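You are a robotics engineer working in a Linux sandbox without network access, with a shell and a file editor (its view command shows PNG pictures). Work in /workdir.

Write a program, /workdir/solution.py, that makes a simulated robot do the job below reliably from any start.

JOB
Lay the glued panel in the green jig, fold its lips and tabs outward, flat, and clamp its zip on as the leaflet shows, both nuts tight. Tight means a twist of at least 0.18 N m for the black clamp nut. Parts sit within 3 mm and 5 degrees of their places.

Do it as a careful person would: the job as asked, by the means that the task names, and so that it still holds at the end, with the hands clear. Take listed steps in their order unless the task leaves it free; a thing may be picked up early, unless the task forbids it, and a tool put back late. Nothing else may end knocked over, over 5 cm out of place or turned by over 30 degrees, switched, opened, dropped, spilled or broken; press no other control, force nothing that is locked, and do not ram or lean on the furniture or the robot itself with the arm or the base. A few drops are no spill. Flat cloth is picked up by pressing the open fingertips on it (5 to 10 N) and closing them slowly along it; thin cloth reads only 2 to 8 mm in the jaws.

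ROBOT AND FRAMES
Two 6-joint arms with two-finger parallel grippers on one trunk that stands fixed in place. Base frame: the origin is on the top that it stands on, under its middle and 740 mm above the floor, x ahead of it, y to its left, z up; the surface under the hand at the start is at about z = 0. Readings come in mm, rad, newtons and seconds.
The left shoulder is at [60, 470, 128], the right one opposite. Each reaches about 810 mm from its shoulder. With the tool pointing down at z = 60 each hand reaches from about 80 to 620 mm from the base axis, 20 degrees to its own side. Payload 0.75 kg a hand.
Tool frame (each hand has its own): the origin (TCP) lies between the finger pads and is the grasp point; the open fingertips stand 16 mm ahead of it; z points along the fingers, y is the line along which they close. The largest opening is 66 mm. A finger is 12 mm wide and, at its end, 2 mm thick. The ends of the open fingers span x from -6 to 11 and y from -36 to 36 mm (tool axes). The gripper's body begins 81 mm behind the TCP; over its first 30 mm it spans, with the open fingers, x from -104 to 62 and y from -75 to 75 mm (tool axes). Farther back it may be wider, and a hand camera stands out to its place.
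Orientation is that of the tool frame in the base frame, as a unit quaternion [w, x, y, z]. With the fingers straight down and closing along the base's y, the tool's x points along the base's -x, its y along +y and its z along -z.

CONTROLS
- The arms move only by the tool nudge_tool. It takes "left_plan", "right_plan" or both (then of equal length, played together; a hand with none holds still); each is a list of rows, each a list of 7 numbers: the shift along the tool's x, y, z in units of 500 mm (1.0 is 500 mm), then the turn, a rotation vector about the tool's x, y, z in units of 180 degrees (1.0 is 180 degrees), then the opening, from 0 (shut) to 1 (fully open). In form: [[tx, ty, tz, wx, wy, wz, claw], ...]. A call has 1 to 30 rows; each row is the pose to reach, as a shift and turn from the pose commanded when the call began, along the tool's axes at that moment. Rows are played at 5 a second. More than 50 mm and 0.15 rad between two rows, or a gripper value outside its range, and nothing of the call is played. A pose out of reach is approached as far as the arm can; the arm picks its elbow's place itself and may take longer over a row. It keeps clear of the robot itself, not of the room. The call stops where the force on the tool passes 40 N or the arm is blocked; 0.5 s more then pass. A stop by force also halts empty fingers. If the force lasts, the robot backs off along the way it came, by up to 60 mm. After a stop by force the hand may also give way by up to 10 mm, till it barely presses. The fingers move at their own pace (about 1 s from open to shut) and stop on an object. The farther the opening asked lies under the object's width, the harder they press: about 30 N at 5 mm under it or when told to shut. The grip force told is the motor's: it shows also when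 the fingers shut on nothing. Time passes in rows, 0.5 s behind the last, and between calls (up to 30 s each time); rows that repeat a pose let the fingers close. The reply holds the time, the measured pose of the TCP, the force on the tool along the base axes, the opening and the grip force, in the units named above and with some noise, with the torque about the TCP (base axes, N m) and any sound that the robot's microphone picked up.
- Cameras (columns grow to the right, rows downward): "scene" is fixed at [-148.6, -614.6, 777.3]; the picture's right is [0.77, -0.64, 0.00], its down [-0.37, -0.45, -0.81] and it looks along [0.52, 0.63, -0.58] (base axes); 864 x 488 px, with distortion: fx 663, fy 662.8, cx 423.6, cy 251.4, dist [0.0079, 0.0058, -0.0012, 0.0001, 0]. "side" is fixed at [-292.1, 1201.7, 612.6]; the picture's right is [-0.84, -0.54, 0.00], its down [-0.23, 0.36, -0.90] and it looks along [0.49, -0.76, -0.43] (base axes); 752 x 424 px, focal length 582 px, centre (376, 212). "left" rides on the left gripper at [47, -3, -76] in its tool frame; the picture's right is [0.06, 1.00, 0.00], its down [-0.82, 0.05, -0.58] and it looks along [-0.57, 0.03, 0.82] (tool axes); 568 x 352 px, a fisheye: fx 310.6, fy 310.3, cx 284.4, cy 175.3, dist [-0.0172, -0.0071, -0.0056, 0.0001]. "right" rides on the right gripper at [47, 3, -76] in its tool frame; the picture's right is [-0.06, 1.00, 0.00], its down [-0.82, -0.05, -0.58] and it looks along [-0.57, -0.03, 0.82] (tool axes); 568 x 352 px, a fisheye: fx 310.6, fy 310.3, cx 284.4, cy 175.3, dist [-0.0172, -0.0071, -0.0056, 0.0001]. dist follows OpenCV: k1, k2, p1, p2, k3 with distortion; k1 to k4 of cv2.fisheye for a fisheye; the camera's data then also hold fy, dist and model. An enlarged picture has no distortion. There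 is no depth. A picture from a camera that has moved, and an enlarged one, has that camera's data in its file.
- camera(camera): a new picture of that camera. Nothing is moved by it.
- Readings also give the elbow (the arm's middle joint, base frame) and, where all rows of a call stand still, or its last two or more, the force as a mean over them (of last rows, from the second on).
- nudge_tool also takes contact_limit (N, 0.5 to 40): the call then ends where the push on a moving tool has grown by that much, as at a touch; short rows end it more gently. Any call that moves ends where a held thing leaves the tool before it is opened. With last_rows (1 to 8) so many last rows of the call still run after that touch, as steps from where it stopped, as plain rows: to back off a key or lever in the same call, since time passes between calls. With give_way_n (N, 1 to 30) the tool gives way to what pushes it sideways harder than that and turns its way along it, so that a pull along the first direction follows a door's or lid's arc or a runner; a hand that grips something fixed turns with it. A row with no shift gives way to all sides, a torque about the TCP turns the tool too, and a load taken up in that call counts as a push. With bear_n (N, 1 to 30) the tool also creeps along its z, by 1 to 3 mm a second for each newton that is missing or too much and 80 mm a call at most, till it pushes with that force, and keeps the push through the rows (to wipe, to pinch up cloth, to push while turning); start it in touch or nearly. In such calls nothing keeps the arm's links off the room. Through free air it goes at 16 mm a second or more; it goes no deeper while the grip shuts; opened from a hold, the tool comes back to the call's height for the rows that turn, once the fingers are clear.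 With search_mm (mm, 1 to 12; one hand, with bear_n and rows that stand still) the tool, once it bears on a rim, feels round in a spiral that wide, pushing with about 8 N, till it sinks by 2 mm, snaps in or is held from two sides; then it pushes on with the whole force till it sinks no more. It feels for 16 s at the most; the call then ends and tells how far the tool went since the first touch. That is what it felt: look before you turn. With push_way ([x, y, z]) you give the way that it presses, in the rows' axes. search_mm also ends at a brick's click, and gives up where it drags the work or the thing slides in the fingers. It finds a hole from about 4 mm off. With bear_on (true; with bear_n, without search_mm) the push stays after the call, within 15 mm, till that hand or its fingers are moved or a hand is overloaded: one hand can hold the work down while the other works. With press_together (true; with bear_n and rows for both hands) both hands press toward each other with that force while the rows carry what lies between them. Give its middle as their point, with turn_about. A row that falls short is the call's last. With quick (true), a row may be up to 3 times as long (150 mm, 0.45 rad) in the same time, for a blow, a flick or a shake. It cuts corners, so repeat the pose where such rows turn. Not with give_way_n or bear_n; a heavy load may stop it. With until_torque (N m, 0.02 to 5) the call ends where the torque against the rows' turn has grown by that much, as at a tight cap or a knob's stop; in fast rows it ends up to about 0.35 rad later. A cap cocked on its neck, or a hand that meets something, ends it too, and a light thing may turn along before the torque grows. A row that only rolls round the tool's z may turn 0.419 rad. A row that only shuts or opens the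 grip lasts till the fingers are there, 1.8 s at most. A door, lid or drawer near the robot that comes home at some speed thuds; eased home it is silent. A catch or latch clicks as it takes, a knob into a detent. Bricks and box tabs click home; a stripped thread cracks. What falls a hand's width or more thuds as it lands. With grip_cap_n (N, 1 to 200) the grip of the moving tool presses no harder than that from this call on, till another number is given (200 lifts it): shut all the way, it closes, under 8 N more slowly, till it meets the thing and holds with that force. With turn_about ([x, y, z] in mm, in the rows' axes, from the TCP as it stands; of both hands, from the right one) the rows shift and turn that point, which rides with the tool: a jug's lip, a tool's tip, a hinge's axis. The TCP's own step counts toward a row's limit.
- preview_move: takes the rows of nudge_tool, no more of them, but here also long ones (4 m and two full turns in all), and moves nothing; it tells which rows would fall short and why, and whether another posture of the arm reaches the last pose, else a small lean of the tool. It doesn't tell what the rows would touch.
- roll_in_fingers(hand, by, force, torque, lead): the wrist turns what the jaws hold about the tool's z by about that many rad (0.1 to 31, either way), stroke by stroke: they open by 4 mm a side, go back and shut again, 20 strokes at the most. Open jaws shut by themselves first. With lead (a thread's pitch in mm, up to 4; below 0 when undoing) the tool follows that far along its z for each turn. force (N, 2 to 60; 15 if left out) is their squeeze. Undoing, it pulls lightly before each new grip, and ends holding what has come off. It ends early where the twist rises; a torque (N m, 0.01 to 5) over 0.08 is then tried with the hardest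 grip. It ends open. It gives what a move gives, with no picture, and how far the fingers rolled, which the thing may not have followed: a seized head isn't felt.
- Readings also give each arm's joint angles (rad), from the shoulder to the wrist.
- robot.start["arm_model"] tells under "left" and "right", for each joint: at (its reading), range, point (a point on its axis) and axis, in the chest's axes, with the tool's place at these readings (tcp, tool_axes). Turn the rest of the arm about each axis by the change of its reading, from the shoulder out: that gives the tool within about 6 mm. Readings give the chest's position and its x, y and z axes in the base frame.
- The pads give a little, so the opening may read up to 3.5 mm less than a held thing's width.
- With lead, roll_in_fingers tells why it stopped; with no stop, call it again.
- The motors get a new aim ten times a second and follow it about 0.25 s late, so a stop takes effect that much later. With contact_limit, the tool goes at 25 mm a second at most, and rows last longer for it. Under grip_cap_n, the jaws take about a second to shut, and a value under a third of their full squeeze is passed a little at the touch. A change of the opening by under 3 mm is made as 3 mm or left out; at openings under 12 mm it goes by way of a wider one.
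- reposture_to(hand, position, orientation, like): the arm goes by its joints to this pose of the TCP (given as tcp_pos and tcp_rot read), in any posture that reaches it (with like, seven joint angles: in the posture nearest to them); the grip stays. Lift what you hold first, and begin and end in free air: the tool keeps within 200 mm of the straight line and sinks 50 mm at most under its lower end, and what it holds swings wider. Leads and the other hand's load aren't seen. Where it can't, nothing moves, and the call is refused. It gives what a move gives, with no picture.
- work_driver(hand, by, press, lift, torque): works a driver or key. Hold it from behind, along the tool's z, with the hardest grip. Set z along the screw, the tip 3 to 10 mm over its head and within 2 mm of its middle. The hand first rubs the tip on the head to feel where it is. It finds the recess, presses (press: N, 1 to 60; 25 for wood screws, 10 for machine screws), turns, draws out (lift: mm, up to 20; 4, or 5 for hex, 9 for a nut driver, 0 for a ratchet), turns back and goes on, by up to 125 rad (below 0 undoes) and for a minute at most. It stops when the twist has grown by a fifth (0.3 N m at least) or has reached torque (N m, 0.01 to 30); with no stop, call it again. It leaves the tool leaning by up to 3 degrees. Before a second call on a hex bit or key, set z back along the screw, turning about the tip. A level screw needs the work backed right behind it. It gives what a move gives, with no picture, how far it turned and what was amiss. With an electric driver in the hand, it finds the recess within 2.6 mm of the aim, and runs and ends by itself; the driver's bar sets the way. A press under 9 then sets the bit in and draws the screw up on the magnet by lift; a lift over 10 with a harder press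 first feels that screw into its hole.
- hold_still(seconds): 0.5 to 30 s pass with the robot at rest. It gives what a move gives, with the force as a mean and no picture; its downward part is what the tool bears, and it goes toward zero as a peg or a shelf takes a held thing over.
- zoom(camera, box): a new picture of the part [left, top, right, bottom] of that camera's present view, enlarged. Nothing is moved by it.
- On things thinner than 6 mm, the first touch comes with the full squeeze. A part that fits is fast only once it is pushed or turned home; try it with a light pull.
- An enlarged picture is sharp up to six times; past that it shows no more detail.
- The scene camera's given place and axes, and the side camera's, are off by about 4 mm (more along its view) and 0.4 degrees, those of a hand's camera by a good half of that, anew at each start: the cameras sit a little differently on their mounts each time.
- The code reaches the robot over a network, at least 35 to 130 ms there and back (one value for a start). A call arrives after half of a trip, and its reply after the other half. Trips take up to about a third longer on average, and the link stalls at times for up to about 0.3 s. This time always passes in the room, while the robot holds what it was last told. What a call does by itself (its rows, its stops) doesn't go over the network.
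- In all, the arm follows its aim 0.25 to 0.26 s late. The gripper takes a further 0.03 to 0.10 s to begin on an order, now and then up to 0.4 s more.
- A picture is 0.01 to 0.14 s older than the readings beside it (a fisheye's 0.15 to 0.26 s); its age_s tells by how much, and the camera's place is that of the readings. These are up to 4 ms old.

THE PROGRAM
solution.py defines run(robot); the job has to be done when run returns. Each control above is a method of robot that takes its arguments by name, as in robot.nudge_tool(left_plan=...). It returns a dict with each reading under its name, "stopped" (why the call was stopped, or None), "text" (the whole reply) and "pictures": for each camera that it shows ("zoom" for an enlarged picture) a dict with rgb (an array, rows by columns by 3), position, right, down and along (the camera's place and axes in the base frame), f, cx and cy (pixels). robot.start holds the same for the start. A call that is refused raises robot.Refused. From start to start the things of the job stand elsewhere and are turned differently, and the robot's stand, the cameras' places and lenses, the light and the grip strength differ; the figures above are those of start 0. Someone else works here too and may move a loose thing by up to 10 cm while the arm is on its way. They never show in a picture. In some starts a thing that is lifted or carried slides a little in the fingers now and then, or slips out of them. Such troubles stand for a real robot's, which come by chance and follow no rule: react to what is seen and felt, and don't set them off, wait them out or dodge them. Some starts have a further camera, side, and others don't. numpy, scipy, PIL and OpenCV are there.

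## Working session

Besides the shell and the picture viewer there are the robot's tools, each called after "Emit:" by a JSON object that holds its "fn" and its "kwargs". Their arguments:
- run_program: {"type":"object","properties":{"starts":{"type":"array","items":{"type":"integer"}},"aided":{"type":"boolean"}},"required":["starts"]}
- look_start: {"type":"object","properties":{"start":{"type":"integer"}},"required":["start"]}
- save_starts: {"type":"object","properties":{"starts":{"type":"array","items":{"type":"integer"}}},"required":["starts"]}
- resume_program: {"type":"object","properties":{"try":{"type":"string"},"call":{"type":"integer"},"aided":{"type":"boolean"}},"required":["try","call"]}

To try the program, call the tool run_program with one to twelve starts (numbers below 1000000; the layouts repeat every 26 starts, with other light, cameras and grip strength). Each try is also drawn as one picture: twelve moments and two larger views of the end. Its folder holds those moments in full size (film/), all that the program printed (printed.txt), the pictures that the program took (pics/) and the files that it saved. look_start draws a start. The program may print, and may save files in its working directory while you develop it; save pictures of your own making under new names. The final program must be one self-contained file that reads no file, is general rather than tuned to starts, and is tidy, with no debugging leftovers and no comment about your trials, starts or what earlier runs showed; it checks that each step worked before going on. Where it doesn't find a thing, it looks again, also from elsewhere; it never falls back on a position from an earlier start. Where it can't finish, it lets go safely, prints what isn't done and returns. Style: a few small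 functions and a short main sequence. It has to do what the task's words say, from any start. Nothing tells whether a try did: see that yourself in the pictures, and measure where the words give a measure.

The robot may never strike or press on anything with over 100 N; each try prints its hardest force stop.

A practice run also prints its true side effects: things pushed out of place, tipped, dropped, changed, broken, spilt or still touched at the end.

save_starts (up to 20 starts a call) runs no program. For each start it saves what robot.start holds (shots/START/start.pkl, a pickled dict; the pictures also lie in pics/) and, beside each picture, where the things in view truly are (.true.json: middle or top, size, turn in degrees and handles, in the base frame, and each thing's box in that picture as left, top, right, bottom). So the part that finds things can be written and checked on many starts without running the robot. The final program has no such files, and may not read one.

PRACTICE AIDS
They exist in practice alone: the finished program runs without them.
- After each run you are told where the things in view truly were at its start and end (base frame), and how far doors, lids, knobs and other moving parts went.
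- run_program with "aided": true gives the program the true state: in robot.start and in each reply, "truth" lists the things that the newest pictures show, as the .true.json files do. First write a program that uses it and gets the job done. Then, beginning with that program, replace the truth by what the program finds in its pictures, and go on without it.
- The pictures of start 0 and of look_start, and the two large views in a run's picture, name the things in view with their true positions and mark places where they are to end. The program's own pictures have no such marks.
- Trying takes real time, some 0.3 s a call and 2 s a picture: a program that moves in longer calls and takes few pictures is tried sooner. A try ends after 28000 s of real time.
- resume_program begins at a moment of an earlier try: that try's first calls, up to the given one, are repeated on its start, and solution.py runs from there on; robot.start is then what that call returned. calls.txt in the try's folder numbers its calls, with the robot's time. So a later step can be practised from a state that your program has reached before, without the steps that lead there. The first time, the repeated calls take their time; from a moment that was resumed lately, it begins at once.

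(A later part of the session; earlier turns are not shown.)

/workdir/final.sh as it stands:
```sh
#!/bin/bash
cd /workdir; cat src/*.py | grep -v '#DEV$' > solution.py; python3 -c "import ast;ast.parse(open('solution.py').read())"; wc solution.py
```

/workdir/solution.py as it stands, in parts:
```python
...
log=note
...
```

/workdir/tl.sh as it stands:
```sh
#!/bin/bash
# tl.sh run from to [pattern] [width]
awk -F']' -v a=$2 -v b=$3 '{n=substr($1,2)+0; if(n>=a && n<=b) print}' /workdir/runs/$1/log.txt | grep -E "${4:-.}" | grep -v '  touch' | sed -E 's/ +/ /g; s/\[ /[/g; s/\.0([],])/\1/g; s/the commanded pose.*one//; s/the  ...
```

Emit:
{"fn": "run_program", "kwargs": {"starts": [1018,30,1009], "aided": true}}

```text
start 1018: the program ran to its end; ended at 82 s after 41 calls; force stops 0; side effects: none; picture: runs/090_start1018/film.png
truly, at the start (base frame, mm): glued purse panel middle [232.0, 416.0, 15.0], turned -99.0 degrees; black zip middle [355.0, -118.0, 17.0], turned -20.0 degrees; white stiffener frame middle [332.0, -179.0, 15.0], turned -20.0 degrees; red press pad middle [438.0, 115.0, 17.0], turned -90.0 degrees; press bar middle [502.0, 115.0, 18.0], turned -90.0 degrees; black clamp nut middle [439.0, 270.0, 8.0], turned 130.0 degrees; black clamp nut middle [502.0, 337.0, 8.0], turned -74.0 degrees; letter e type middle [388.0, -467.0, 20.0], turned -90.0 degrees; letter r type middle [388.0, -511.0, 20.0], turned 90.0 degrees; letter t type middle [442.0, -489.0, 20.0], turned -90.0 degrees; letter m type middle [442.0, -533.0, 20.0], turned -90.0 degrees; slotted plate middle [370.0, -365.0, 17.0], turned 0.0 degrees; type board middle [415.0, -555.0, 5.0], turned -90.0 degrees; plate rest middle [370.0, -365.0,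 7.0], turned -90.0 degrees; leaflet middle [609.0, -555.0, 133.0], turned -90.0 degrees; upper window lip middle [269.0, 410.0, 19.0], turned to 68.0 degrees (shut 0.0, open 110.0)
truly, at the end (base frame, mm): glued purse panel middle [231.0, 415.0, 15.0], turned -97.0 degrees; black zip middle [355.0, -118.0, 17.0], turned -20.0 degrees; white stiffener frame middle [332.0, -179.0, 15.0], turned -20.0 degrees; red press pad middle [438.0, 115.0, 17.0], turned -90.0 degrees; press bar middle [502.0, 115.0, 18.0], turned -90.0 degrees; black clamp nut middle [439.0, 270.0, 8.0], turned 130.0 degrees; black clamp nut middle [502.0, 337.0, 8.0], turned -74.0 degrees; upper window lip middle [269.0, 411.0, 16.0], turned to 0.3 degrees (shut 0.0, open 110.0); lower window lip middle [255.0, 412.0, 19.0], turned to 68.0 degrees (shut 0.0, open 110.0); panel rest middle [232.0, 416.0, 7.0], turned -99.0 degrees; second end tab middle [251.0, 326.0, 18.0], turned to 68.0 degrees (shut 0.0, open 110.0); first end tab middle [272.0, 497.0, 18.0], turned to 68.0 degrees (shut 0.0, open 110.0); letter e type middle [388.0, -467.0, 20.0], turned -90.0 degrees; letter r type middle [388.0, -511.0, 20.0], turned 90.0 degrees; slotted plate middle [370.0, -365.0, 17.0], turned 0.0 degrees; plate rest middle [370.0, -365.0, 7.0], turned -90.0 degrees
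truly, parts that move: upper window lip turns from 0 (shut) to 110 (open) degrees: 68 at the start, 0.3 to 68 on the way, 0.3 at the end; lower window lip turns from 0 (shut) to 110 (open) degrees: 68 at the start, 68 to 68 on the way, 68 at the end; first end tab turns from 0 (shut) to 110 (open) degrees: 68 at the start, 68 to 68 on the way, 68 at the end; second end tab turns from 0 (shut) to 110 (open) degrees: 68 at the start, 68 to 68 on the way, 68 at the end

start 30: the program ran to its end; ended at 100 s after 76 calls; force stops 0; side effects: zp panel is still touched; zp lip back is still touched; picture: runs/090_start30/film.png
truly, at the start (base frame, mm): glued purse panel middle [232.0, 416.0, 15.0], turned -99.0 degrees; black zip middle [355.0, -118.0, 17.0], turned -20.0 degrees; white stiffener frame middle [332.0, -179.0, 15.0], turned -20.0 degrees; red press pad middle [438.0, 115.0, 17.0], turned -90.0 degrees; press bar middle [502.0, 115.0, 18.0], turned -90.0 degrees; black clamp nut middle [439.0, 270.0, 8.0], turned 130.0 degrees; black clamp nut middle [502.0, 337.0, 8.0], turned -74.0 degrees; letter e type middle [388.0, -467.0, 20.0], turned -90.0 degrees; letter r type middle [388.0, -511.0, 20.0], turned 90.0 degrees; letter t type middle [442.0, -489.0, 20.0], turned -90.0 degrees; letter m type middle [442.0, -533.0, 20.0], turned -90.0 degrees; slotted plate middle [370.0, -365.0, 17.0], turned 0.0 degrees; type board middle [415.0, -555.0, 5.0], turned -90.0 degrees; plate rest middle [370.0, -365.0, 7.0], turned -90.0 degrees; leaflet middle [609.0, -555.0, 133.0], turned -90.0 degrees; upper window lip middle [269.0, 410.0, 19.0], turned to 68.0 degrees (shut 0.0, open 110.0)
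truly, at the end (base frame, mm): glued purse panel middle [306.0, 117.0, 44.0], turned -90.0 degrees; black zip middle [355.0, -118.0, 17.0], turned -20.0 degrees; white stiffener frame middle [332.0, -179.0, 15.0], turned -20.0 degrees; red press pad middle [438.0, 115.0, 17.0], turned -90.0 degrees; press bar middle [502.0, 115.0, 18.0], turned -90.0 degrees; black clamp nut middle [439.0, 270.0, 8.0], turned 130.0 degrees; black clamp nut middle [502.0, 337.0, 8.0], turned -74.0 degrees; upper window lip middle [343.0, 117.0, 49.0], turned to 65.2 degrees (shut 0.0, open 110.0); lower window lip middle [330.0, 117.0, 48.0], turned to 68.0 degrees (shut 0.0, open 110.0); second end tab middle [337.0, 31.0, 48.0], turned to 68.0 degrees (shut 0.0, open 110.0); first end tab middle [337.0, 203.0, 49.0], turned to 68.0 degrees (shut 0.0, open 110.0); bar rest middle [470.0, 115.0, 7.0], turned -90.0 degrees; letter e type middle [388.0, -467.0, 20.0], turned -90.0 degrees; letter r type middle [388.0, -511.0, 20.0], turned 90.0 degrees; slotted plate middle [370.0, -365.0, 17.0], turned 0.0 degrees; plate rest middle [370.0, -365.0, 7.0], turned -90.0 degrees
truly, parts that move: upper window lip turns from 0 (shut) to 110 (open) degrees: 68 at the start, 65.2 to 68 on the way, 65.2 at the end; lower window lip turns from 0 (shut) to 110 (open) degrees: 68 at the start, 68 to 68 on the way, 68 at the end; second end tab turns from 0 (shut) to 110 (open) degrees: 68 at the start, 68 to 68 on the way, 68 at the end; first end tab turns from 0 (shut) to 110 (open) degrees: 68 at the start, 68 to 68 on the way, 68 at the end

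start 1009: the program ran to its end; ended at 109 s after 80 calls; force stops 0; side effects: zp panel is still touched; zp lip back is still touched; zp panel does not stay where it was left; picture: runs/090_start1009/film.png
truly, at the start (base frame, mm): glued purse panel middle [235.0, 428.0, 15.0], turned -94.0 degrees; black zip middle [225.0, -82.0, 17.0], turned -28.0 degrees; white stiffener frame middle [194.0, -140.0, 15.0], turned -28.0 degrees; red press pad middle [432.0, 100.0, 17.0], turned -86.0 degrees; press bar middle [496.0, 104.0, 18.0], turned -86.0 degrees; black clamp nut middle [352.0, 445.0, 8.0], turned -101.0 degrees; black clamp nut middle [399.0, 392.0, 8.0], turned 64.0 degrees; letter e type middle [388.0, -467.0, 20.0], turned -90.0 degrees; letter r type middle [388.0, -511.0, 20.0], turned 90.0 degrees; letter t type middle [442.0, -489.0, 20.0], turned -90.0 degrees; letter m type middle [442.0, -533.0, 20.0], turned -90.0 degrees; slotted plate middle [370.0, -365.0, 17.0], turned 0.0 degrees; type board middle [415.0, -555.0, 5.0], turned -90.0 degrees; plate rest middle [370.0, -365.0, 7.0], turned -90.0 degrees; leaflet middle [609.0, -555.0, 133.0], turned -90.0 degrees; upper window lip middle [272.0, 425.0, 19.0], turned to 68.0 degrees (shut 0.0, open 110.0)
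truly, at the end (base frame, mm): glued purse panel middle [306.0, 118.0, 46.0], turned -90.0 degrees; black zip middle [225.0, -82.0, 17.0], turned -28.0 degrees; white stiffener frame middle [194.0, -140.0, 15.0], turned -28.0 degrees; red press pad middle [432.0, 100.0, 17.0], turned -86.0 degrees; press bar middle [496.0, 104.0, 18.0], turned -86.0 degrees; black clamp nut middle [352.0, 445.0, 8.0], turned -101.0 degrees; black clamp nut middle [399.0, 392.0, 8.0], turned 64.0 degrees; upper window lip middle [343.0, 117.0, 51.0], turned to 67.3 degrees (shut 0.0, open 110.0); lower window lip middle [330.0, 117.0, 50.0], turned to 68.0 degrees (shut 0.0, open 110.0); second end tab middle [336.0, 32.0, 50.0], turned to 68.0 degrees (shut 0.0, open 110.0); first end tab middle [337.0, 203.0, 50.0], turned to 68.0 degrees (shut 0.0, open 110.0); bar rest middle [464.0, 102.0, 7.0], turned -86.0 degrees; letter e type middle [388.0, -467.0, 20.0], turned -90.0 degrees; letter r type middle [388.0, -511.0, 20.0], turned 90.0 degrees; slotted plate middle [370.0, -365.0, 17.0], turned 0.0 degrees; letter t type middle [442.0, -489.0, 20.0], turned -90.0 degrees
truly, parts that move: upper window lip turns from 0 (shut) to 110 (open) degrees: 68 at the start, 67.3 to 68 on the way, 67.3 at the end; lower window lip turns from 0 (shut) to 110 (open) degrees: 68 at the start, 68 to 68 on the way, 68 at the end; first end tab turns from 0 (shut) to 110 (open) degrees: 68 at the start, 68 to 68 on the way, 68 at the end; second end tab turns from 0 (shut) to 110 (open) degrees: 68 at the start, 68 to 68 on the way, 68 at the end
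```

```bash
cd /workdir && for s in 1018 30 1009; do ./tl.sh 090_start$s 0 400 'grip|lifted|trouble|step|Trace|Error' 200; echo; done; ls runs/090_start1018/*.jpg
```

```text
[36] grip 33.4 7.2 TRUE [232, 416, 15] y-99.0 t0 [14, 16]
[37] lifted 33.1 TRUE [231, 416, 35] y-99.0 t0 [33, 36]
[39] step 0 [282.24 402.15 75.92] [17.87 -15.35 136.86 -2.28 58.72 -79.59] 0.0 [-1.4 0.5 -2. ] TRUE [231, 415, 15] y-97.0 t0 [14, 15]

[35] grip 33.2 7.3 TRUE [233, 416, 15] y-99.0 t0 [14, 16]
[36] lifted 33.2 TRUE [234, 416, 34] y-99.0 t0 [33, 36]
[38] step 0 [284.45 405.21 73.55] [17.23 -15.09 137.07 -2.58 57.82 -80.38] 33.2 [-0.6 0.7 -6.4] TRUE [234, 416, 61] y-99.0 t2 [58, 65]
[42] step 1 [285.02 405.63 101.7 ] [17.05 -18. 133.51 -2.51 64.43 -80.37] 33.2 [-0.7 0.9 -8.2] TRUE [234, 417, 90] y-99.0 t2 [87, 93]
[46] step 2 [291.16 378.27 100.99] [22.7 -14.82 130.82 -2.48 64.27 -74. ] 33.2 [-7.2 3.6 -1.9] TRUE [240, 389, 89] y-98.0 t1 [87, 92]
[50] step 3 [297.89 351.91 101.58] [27.46 -11.68 127.7 -2.49 64.2 -68.57] 33.2 [-7.8 4.2 -1.8] TRUE [246, 362, 90] y-97.0 t2 [87, 93]
[54] step 4 [305.36 325.15 101.19] [31.63 -8.02 124.04 -2.54 64.25 -63.48] 33.2 [-7.5 5.7 -2.1] TRUE [253, 334, 89] y-96.0 t1 [87, 92]
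[58] step 5 [310.84 298.91 100.86] [35.4 -4.47 120.22 -2.61 64.75 -58.93] 33.2 [-7.6 5.8 -3.2] TRUE [259, 307, 89] y-96.0 t1 [86, 92]
[60] step 6 [317.64 272.09 100.6 ] [38.72 -0.85 116.07 -2.78 65.02 -54.74] 33.2 [-7.5 6.2 -3.8] TRUE [265, 280, 89] y-95.0 t2 [85, 92]
[62] step 7 [324.63 246.16 100.93] [41.45 3.13 111.09 -2.86 66.39 -51.35] 33.2 [-7.5 7.5 -2. ] TRUE [272, 253, 89] y-94.0 t1 [86, 93]
[64] step 8 [332.59 219.82 101.24] [43.69 7.04 105.91 -2.74 67.47 -48.13] 33.2 [-7.7 8.1 -3.9] TRUE [280, 226, 90] y-93.0 t2 [86, 93]
[66] step 9 [338.77 192.43 100.15] [46.11 11.26 100.31 -2.95 68.99 -44.98] 33.2 [-7.9 8.8 -2.5] TRUE [286, 198, 89] y-93.0 t2 [85, 92]
[68] step 10 [345.58 166.48 101.61] [47.9 15.14 94.4 -2.8 70.82 -42.21] 33.2 [-8.1 9.9 -3.2] TRUE [292, 171, 90] y-92.0 t2 [86, 93]
[70] step 11 [351.71 140.14 101.23] [49.66 19.71 87.56 -2.81 73.56 -40.08] 33.2 [-4.8 7.7 -1.2] TRUE [298, 144, 90] y-91.0 t2 [86, 93]
[72] step 12 [359.02 114.05 100.96] [51.11 24.23 80.49 -2.82 75.96 -37.73] 33.2 [-8.7 12.5 -2.6] TRUE [306, 117, 89] y-90.0 t2 [86, 93]
[74] step 13 [359.36 113.46 78.6 ] [51.11 25.49 82.9 -2.78 72.07 -38.09] 33.2 [2.1 -2.5 4.8] TRUE [306, 117, 67] y-90.0 t2 [64, 70]
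[76] step 14 [359.43 113.83 55.47] [51.13 27.04 85.04 -2.94 68.4 -37.49] 33.2 [1.4 -1.5 3.6] TRUE [306, 117, 44] y-90.0 t2 [40, 47]

[39] grip 33.5 4.5 TRUE [236, 428, 15] y-94.0 t0 [14, 16]
[40] lifted 33.5 TRUE [237, 427, 36] y-94.0 t0 [35, 37]
[42] step 0 [293.03 416.9 74.35] [12.6 -14.02 135.98 -0.41 59.08 -84.79] 33.5 [1.7 -0.1 -8.3] TRUE [239, 428, 65] y-94.0 t0 [64, 66]
[46] step 1 [292.64 417.07 102.18] [12.6 -17.12 132.73 -0.42 65.43 -84.8 ] 33.5 [1.2 -0.1 -8.2] TRUE [238, 428, 93] y-94.0 t0 [92, 94]
[50] step 2 [298.83 389.02 101.23] [18.39 -14.42 130.47 -0.28 64.92 -78.4 ] 33.5 [-7.8 3.6 -0.9] TRUE [244, 399, 92] y-94.0 t0 [91, 93]
[54] step 3 [302.94 359.98 100.67] [24.11 -11.41 127.7 -0.41 64.97 -72.22] 33.5 [-6.9 3.1 -2.4] TRUE [249, 370, 91] y-93.0 t0 [90, 93]
[58] step 4 [309.89 331.98 100.97] [28.62 -7.92 124.04 -0.39 65.2 -67.69] 33.5 [-7. 5.2 -3.2] TRUE [256, 342, 92] y-93.0 t0 [91, 93]
[62] step 5 [315.79 303.68 102.18] [32.7 -4.42 119.93 -0.33 65.92 -63.2 ] 33.5 [-7.3 6.5 -1.8] TRUE [262, 313, 93] y-93.0 t0 [92, 94]
[64] step 6 [322.68 277.17 101.83] [35.93 -0.8 115.78 -0.32 66.33 -59.48] 33.5 [-6. 5.9 -1.5] TRUE [269, 286, 93] y-92.0 t0 [92, 94]
[66] step 7 [329.11 249.36 102.06] [39. 3.11 110.9 -0.35 67.41 -55.99] 33.5 [-8.1 6.9 -3.5] TRUE [275, 258, 93] y-92.0 t0 [92, 94]
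[68] step 8 [335.61 220.59 100.66] [41.77 7.11 105.94 -0.31 68.02 -52.75] 33.5 [-7.4 7.8 -2. ] TRUE [282, 229, 91] y-92.0 t0 [90, 92]
[70] step 9 [341.38 191.78 100.41] [44.3 11.46 99.96 -0.32 69.94 -49.92] 33.5 [-8.9 8.5 -2.3] TRUE [288, 200, 91] y-91.0 t0 [90, 92]
[72] step 10 [347.38 165.25 100.98] [46.33 15.38 94.16 -0.4 71.62 -47.39] 33.5 [-7.8 9.1 -2.2] TRUE [294, 173, 92] y-91.0 t0 [91, 93]
[74] step 11 [354.76 137.34 102.41] [48.1 19.94 86.95 -0.4 74.31 -45.63] 33.5 [-7.8 9.7 -2.6] TRUE [302, 145, 93] y-91.0 t0 [92, 94]
[76] step 12 [359.86 109.43 100.77] [49.92 24.59 79.91 -0.48 76.59 -43.32] 33.5 [-8.6 9.9 -2.8] TRUE [307, 117, 91] y-90.0 t0 [90, 93]
[78] step 13 [359.74 110.07 77.67] [49.9 25.78 82.59 -0.53 72.71 -43.27] 33.5 [1.1 -2. 4.3] TRUE [307, 117, 68] y-90.0 t0 [67, 69]
[80] step 14 [359.12 110.46 55.89] [49.91 27.11 84.8 -0.5 69.13 -43.24] 33.5 [1.8 -2.2 3.8] TRUE [306, 118, 46] y-90.0 t0 [45, 48]

runs/090_start1018/005_calibrate.jpg
runs/090_start1018/007_calibrate.jpg
runs/090_start1018/009_calibrate.jpg
runs/090_start1018/011_calibrate.jpg
runs/090_start1018/013_calibrate.jpg
runs/090_start1018/016_calibrate.jpg
runs/090_start1018/018_calibrate.jpg
runs/090_start1018/020_calibrate.jpg
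runs/090_start1018/022_calibrate.jpg
runs/090_start1018/026_examine_panel.jpg
runs/090_start1018/028_pregrasp_panel.jpg
runs/090_start1018/040_scene0.jpg
runs/090_start1018/041_side0.jpg
```

```bash
cd /workdir && python3 - <<'E'
import cv2,numpy as np,glob
fs=['runs/090_start1018/040_scene0.jpg','runs/090_start1018/041_side0.jpg']+sorted(glob.glob('runs/090_start30/*_scene0.jpg')+glob.glob('runs/090_start30/*_side0.jpg'))
ims=[cv2.resize(cv2.imread(f),(760,456)) for f in fs]
while len(ims)<4: ims.append(np.zeros_like(ims[0]))
cv2.imwrite('v/s1018b.jpg',np.vstack([np.hstack(ims[:2]),np.hstack(ims[2:4])])); print(fs)
E
```

```text
['runs/090_start1018/040_scene0.jpg', 'runs/090_start1018/041_side0.jpg', 'runs/090_start30/039_scene0.jpg', 'runs/090_start30/040_side0.jpg']
```

View /workdir/v/s1018b.jpg

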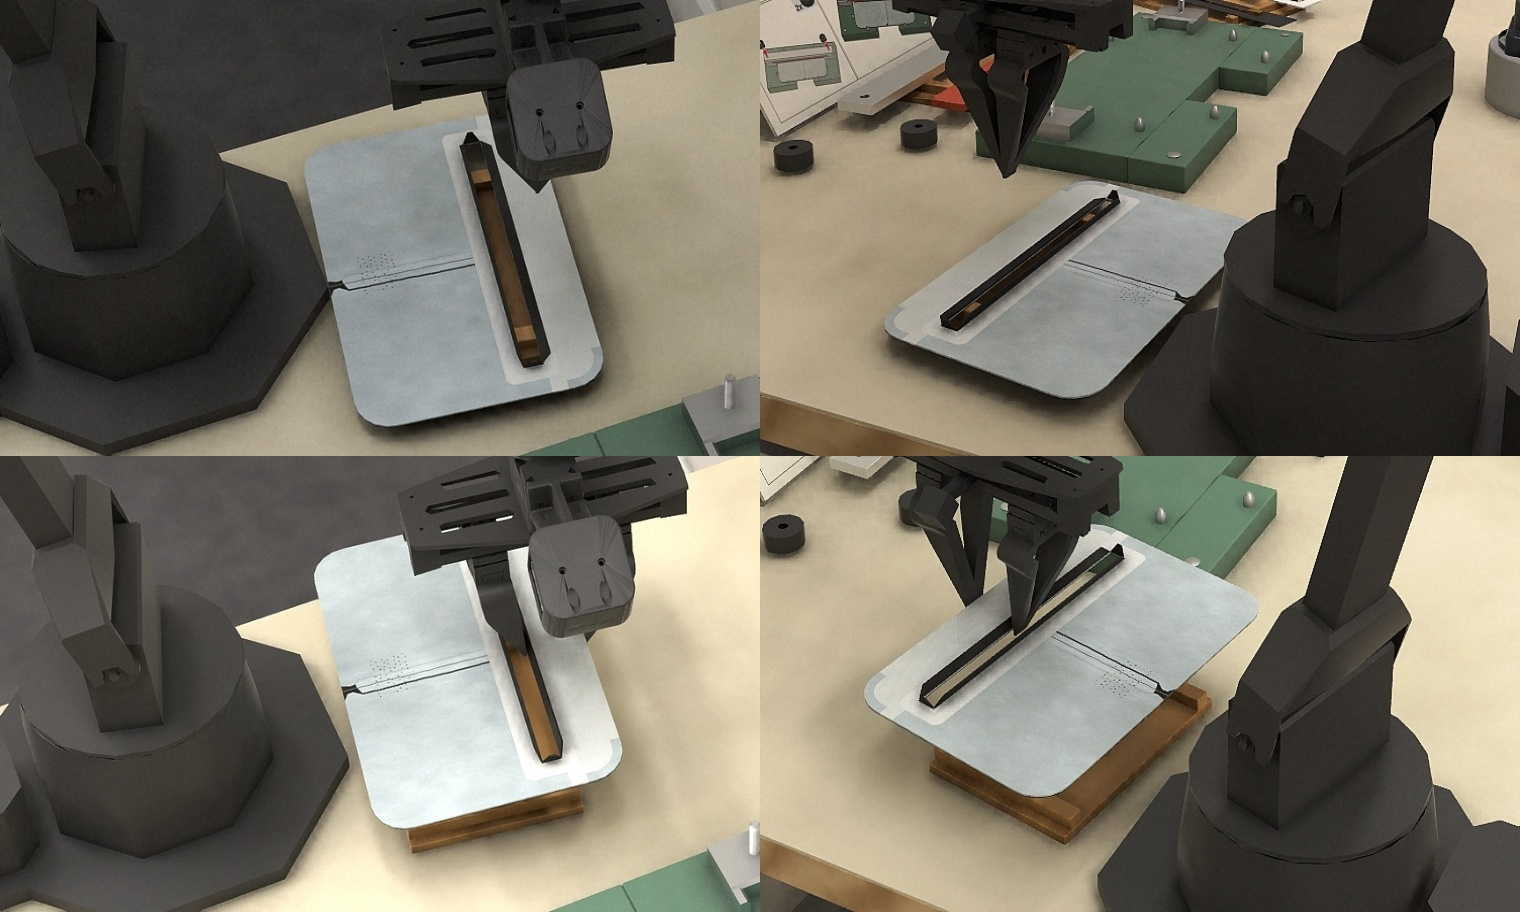

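```bash
cd /workdir && ./final.sh && cmp solution.py bak/final_086.py && cmp solution.py runs/088_start1025/solution.py && echo same
python3 - <<'E'
import glob,re,numpy as np,cv2
v=[]
for f in sorted(glob.glob('runs/085*/log.txt')):
    for l in open(f):
        if '] twists' in l:
            t=[float(x) for x in re.findall(r'-?\d+\.\d+',l.split('twists')[1])]
            v.append(round(np.mean(t[-3:]),2))
print(sorted(v))
rows=[]
for d,cams in (('runs/087_start1016',('right',)),('runs/088_start1022',('left',))):
    fs=sorted(f for f in glob.glob(d+'/pics/*.png') if any(c in f for c in cams))
    print(d,[f.split('/')[-1][:3] for f in fs])
    fs=fs[5:23] if 'right' in cams else fs[6:60]
    ims=[]
    for f in fs:
        im=cv2.resize(cv2.imread(f),(213,132),interpolation=cv2.INTER_AREA); cv2.putText(im,f.split('/')[-1][:3],(3,16),0,.55,(0,0,255),2); ims.append(im)
    while len(ims)%8: ims.append(np.zeros_like(ims[0]))
    rows+= [np.hstack(ims[k:k+8]) for k in range(0,len(ims),8)]
cv2.imwrite('v/slips.jpg',np.vstack(rows))
E
```

```text
 1464  8718 68960 solution.py
same
[np.float64(0.38), np.float64(0.38), np.float64(0.39), np.float64(0.39), np.float64(0.39), np.float64(0.39), np.float64(0.39), np.float64(0.39), np.float64(0.4), np.float64(0.4), np.float64(0.4), np.float64(0.4), np.float64(0.4), np.float64(0.4), np.float64(0.4), np.float64(0.4), np.float64(0.4), np.float64(0.41), np.float64(0.41), np.float64(0.41), np.float64(0.41), np.float64(0.42), np.float64(0.42), np.float64(0.42)]
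runs/087_start1016 ['000', '022', '024', '027', '029', '105', '108', '120', '129', '149', '151', '170', '175', '177', '192', '200']
runs/088_start1022 ['000', '005', '008', '011', '013', '016', '033', '055', '059', '062', '080', '083', '096', '101', '115', '117', '140', '142', '151', '170', '179', '190', '192', '201', '213', '219', '228', '230', '234', '236', '247', '252', '262', '264', '268', '270', '283', '286', '292', '299', '302', '306', '310', '312', '327', '332', '340', '389', '391', '405', '413', '419']
```

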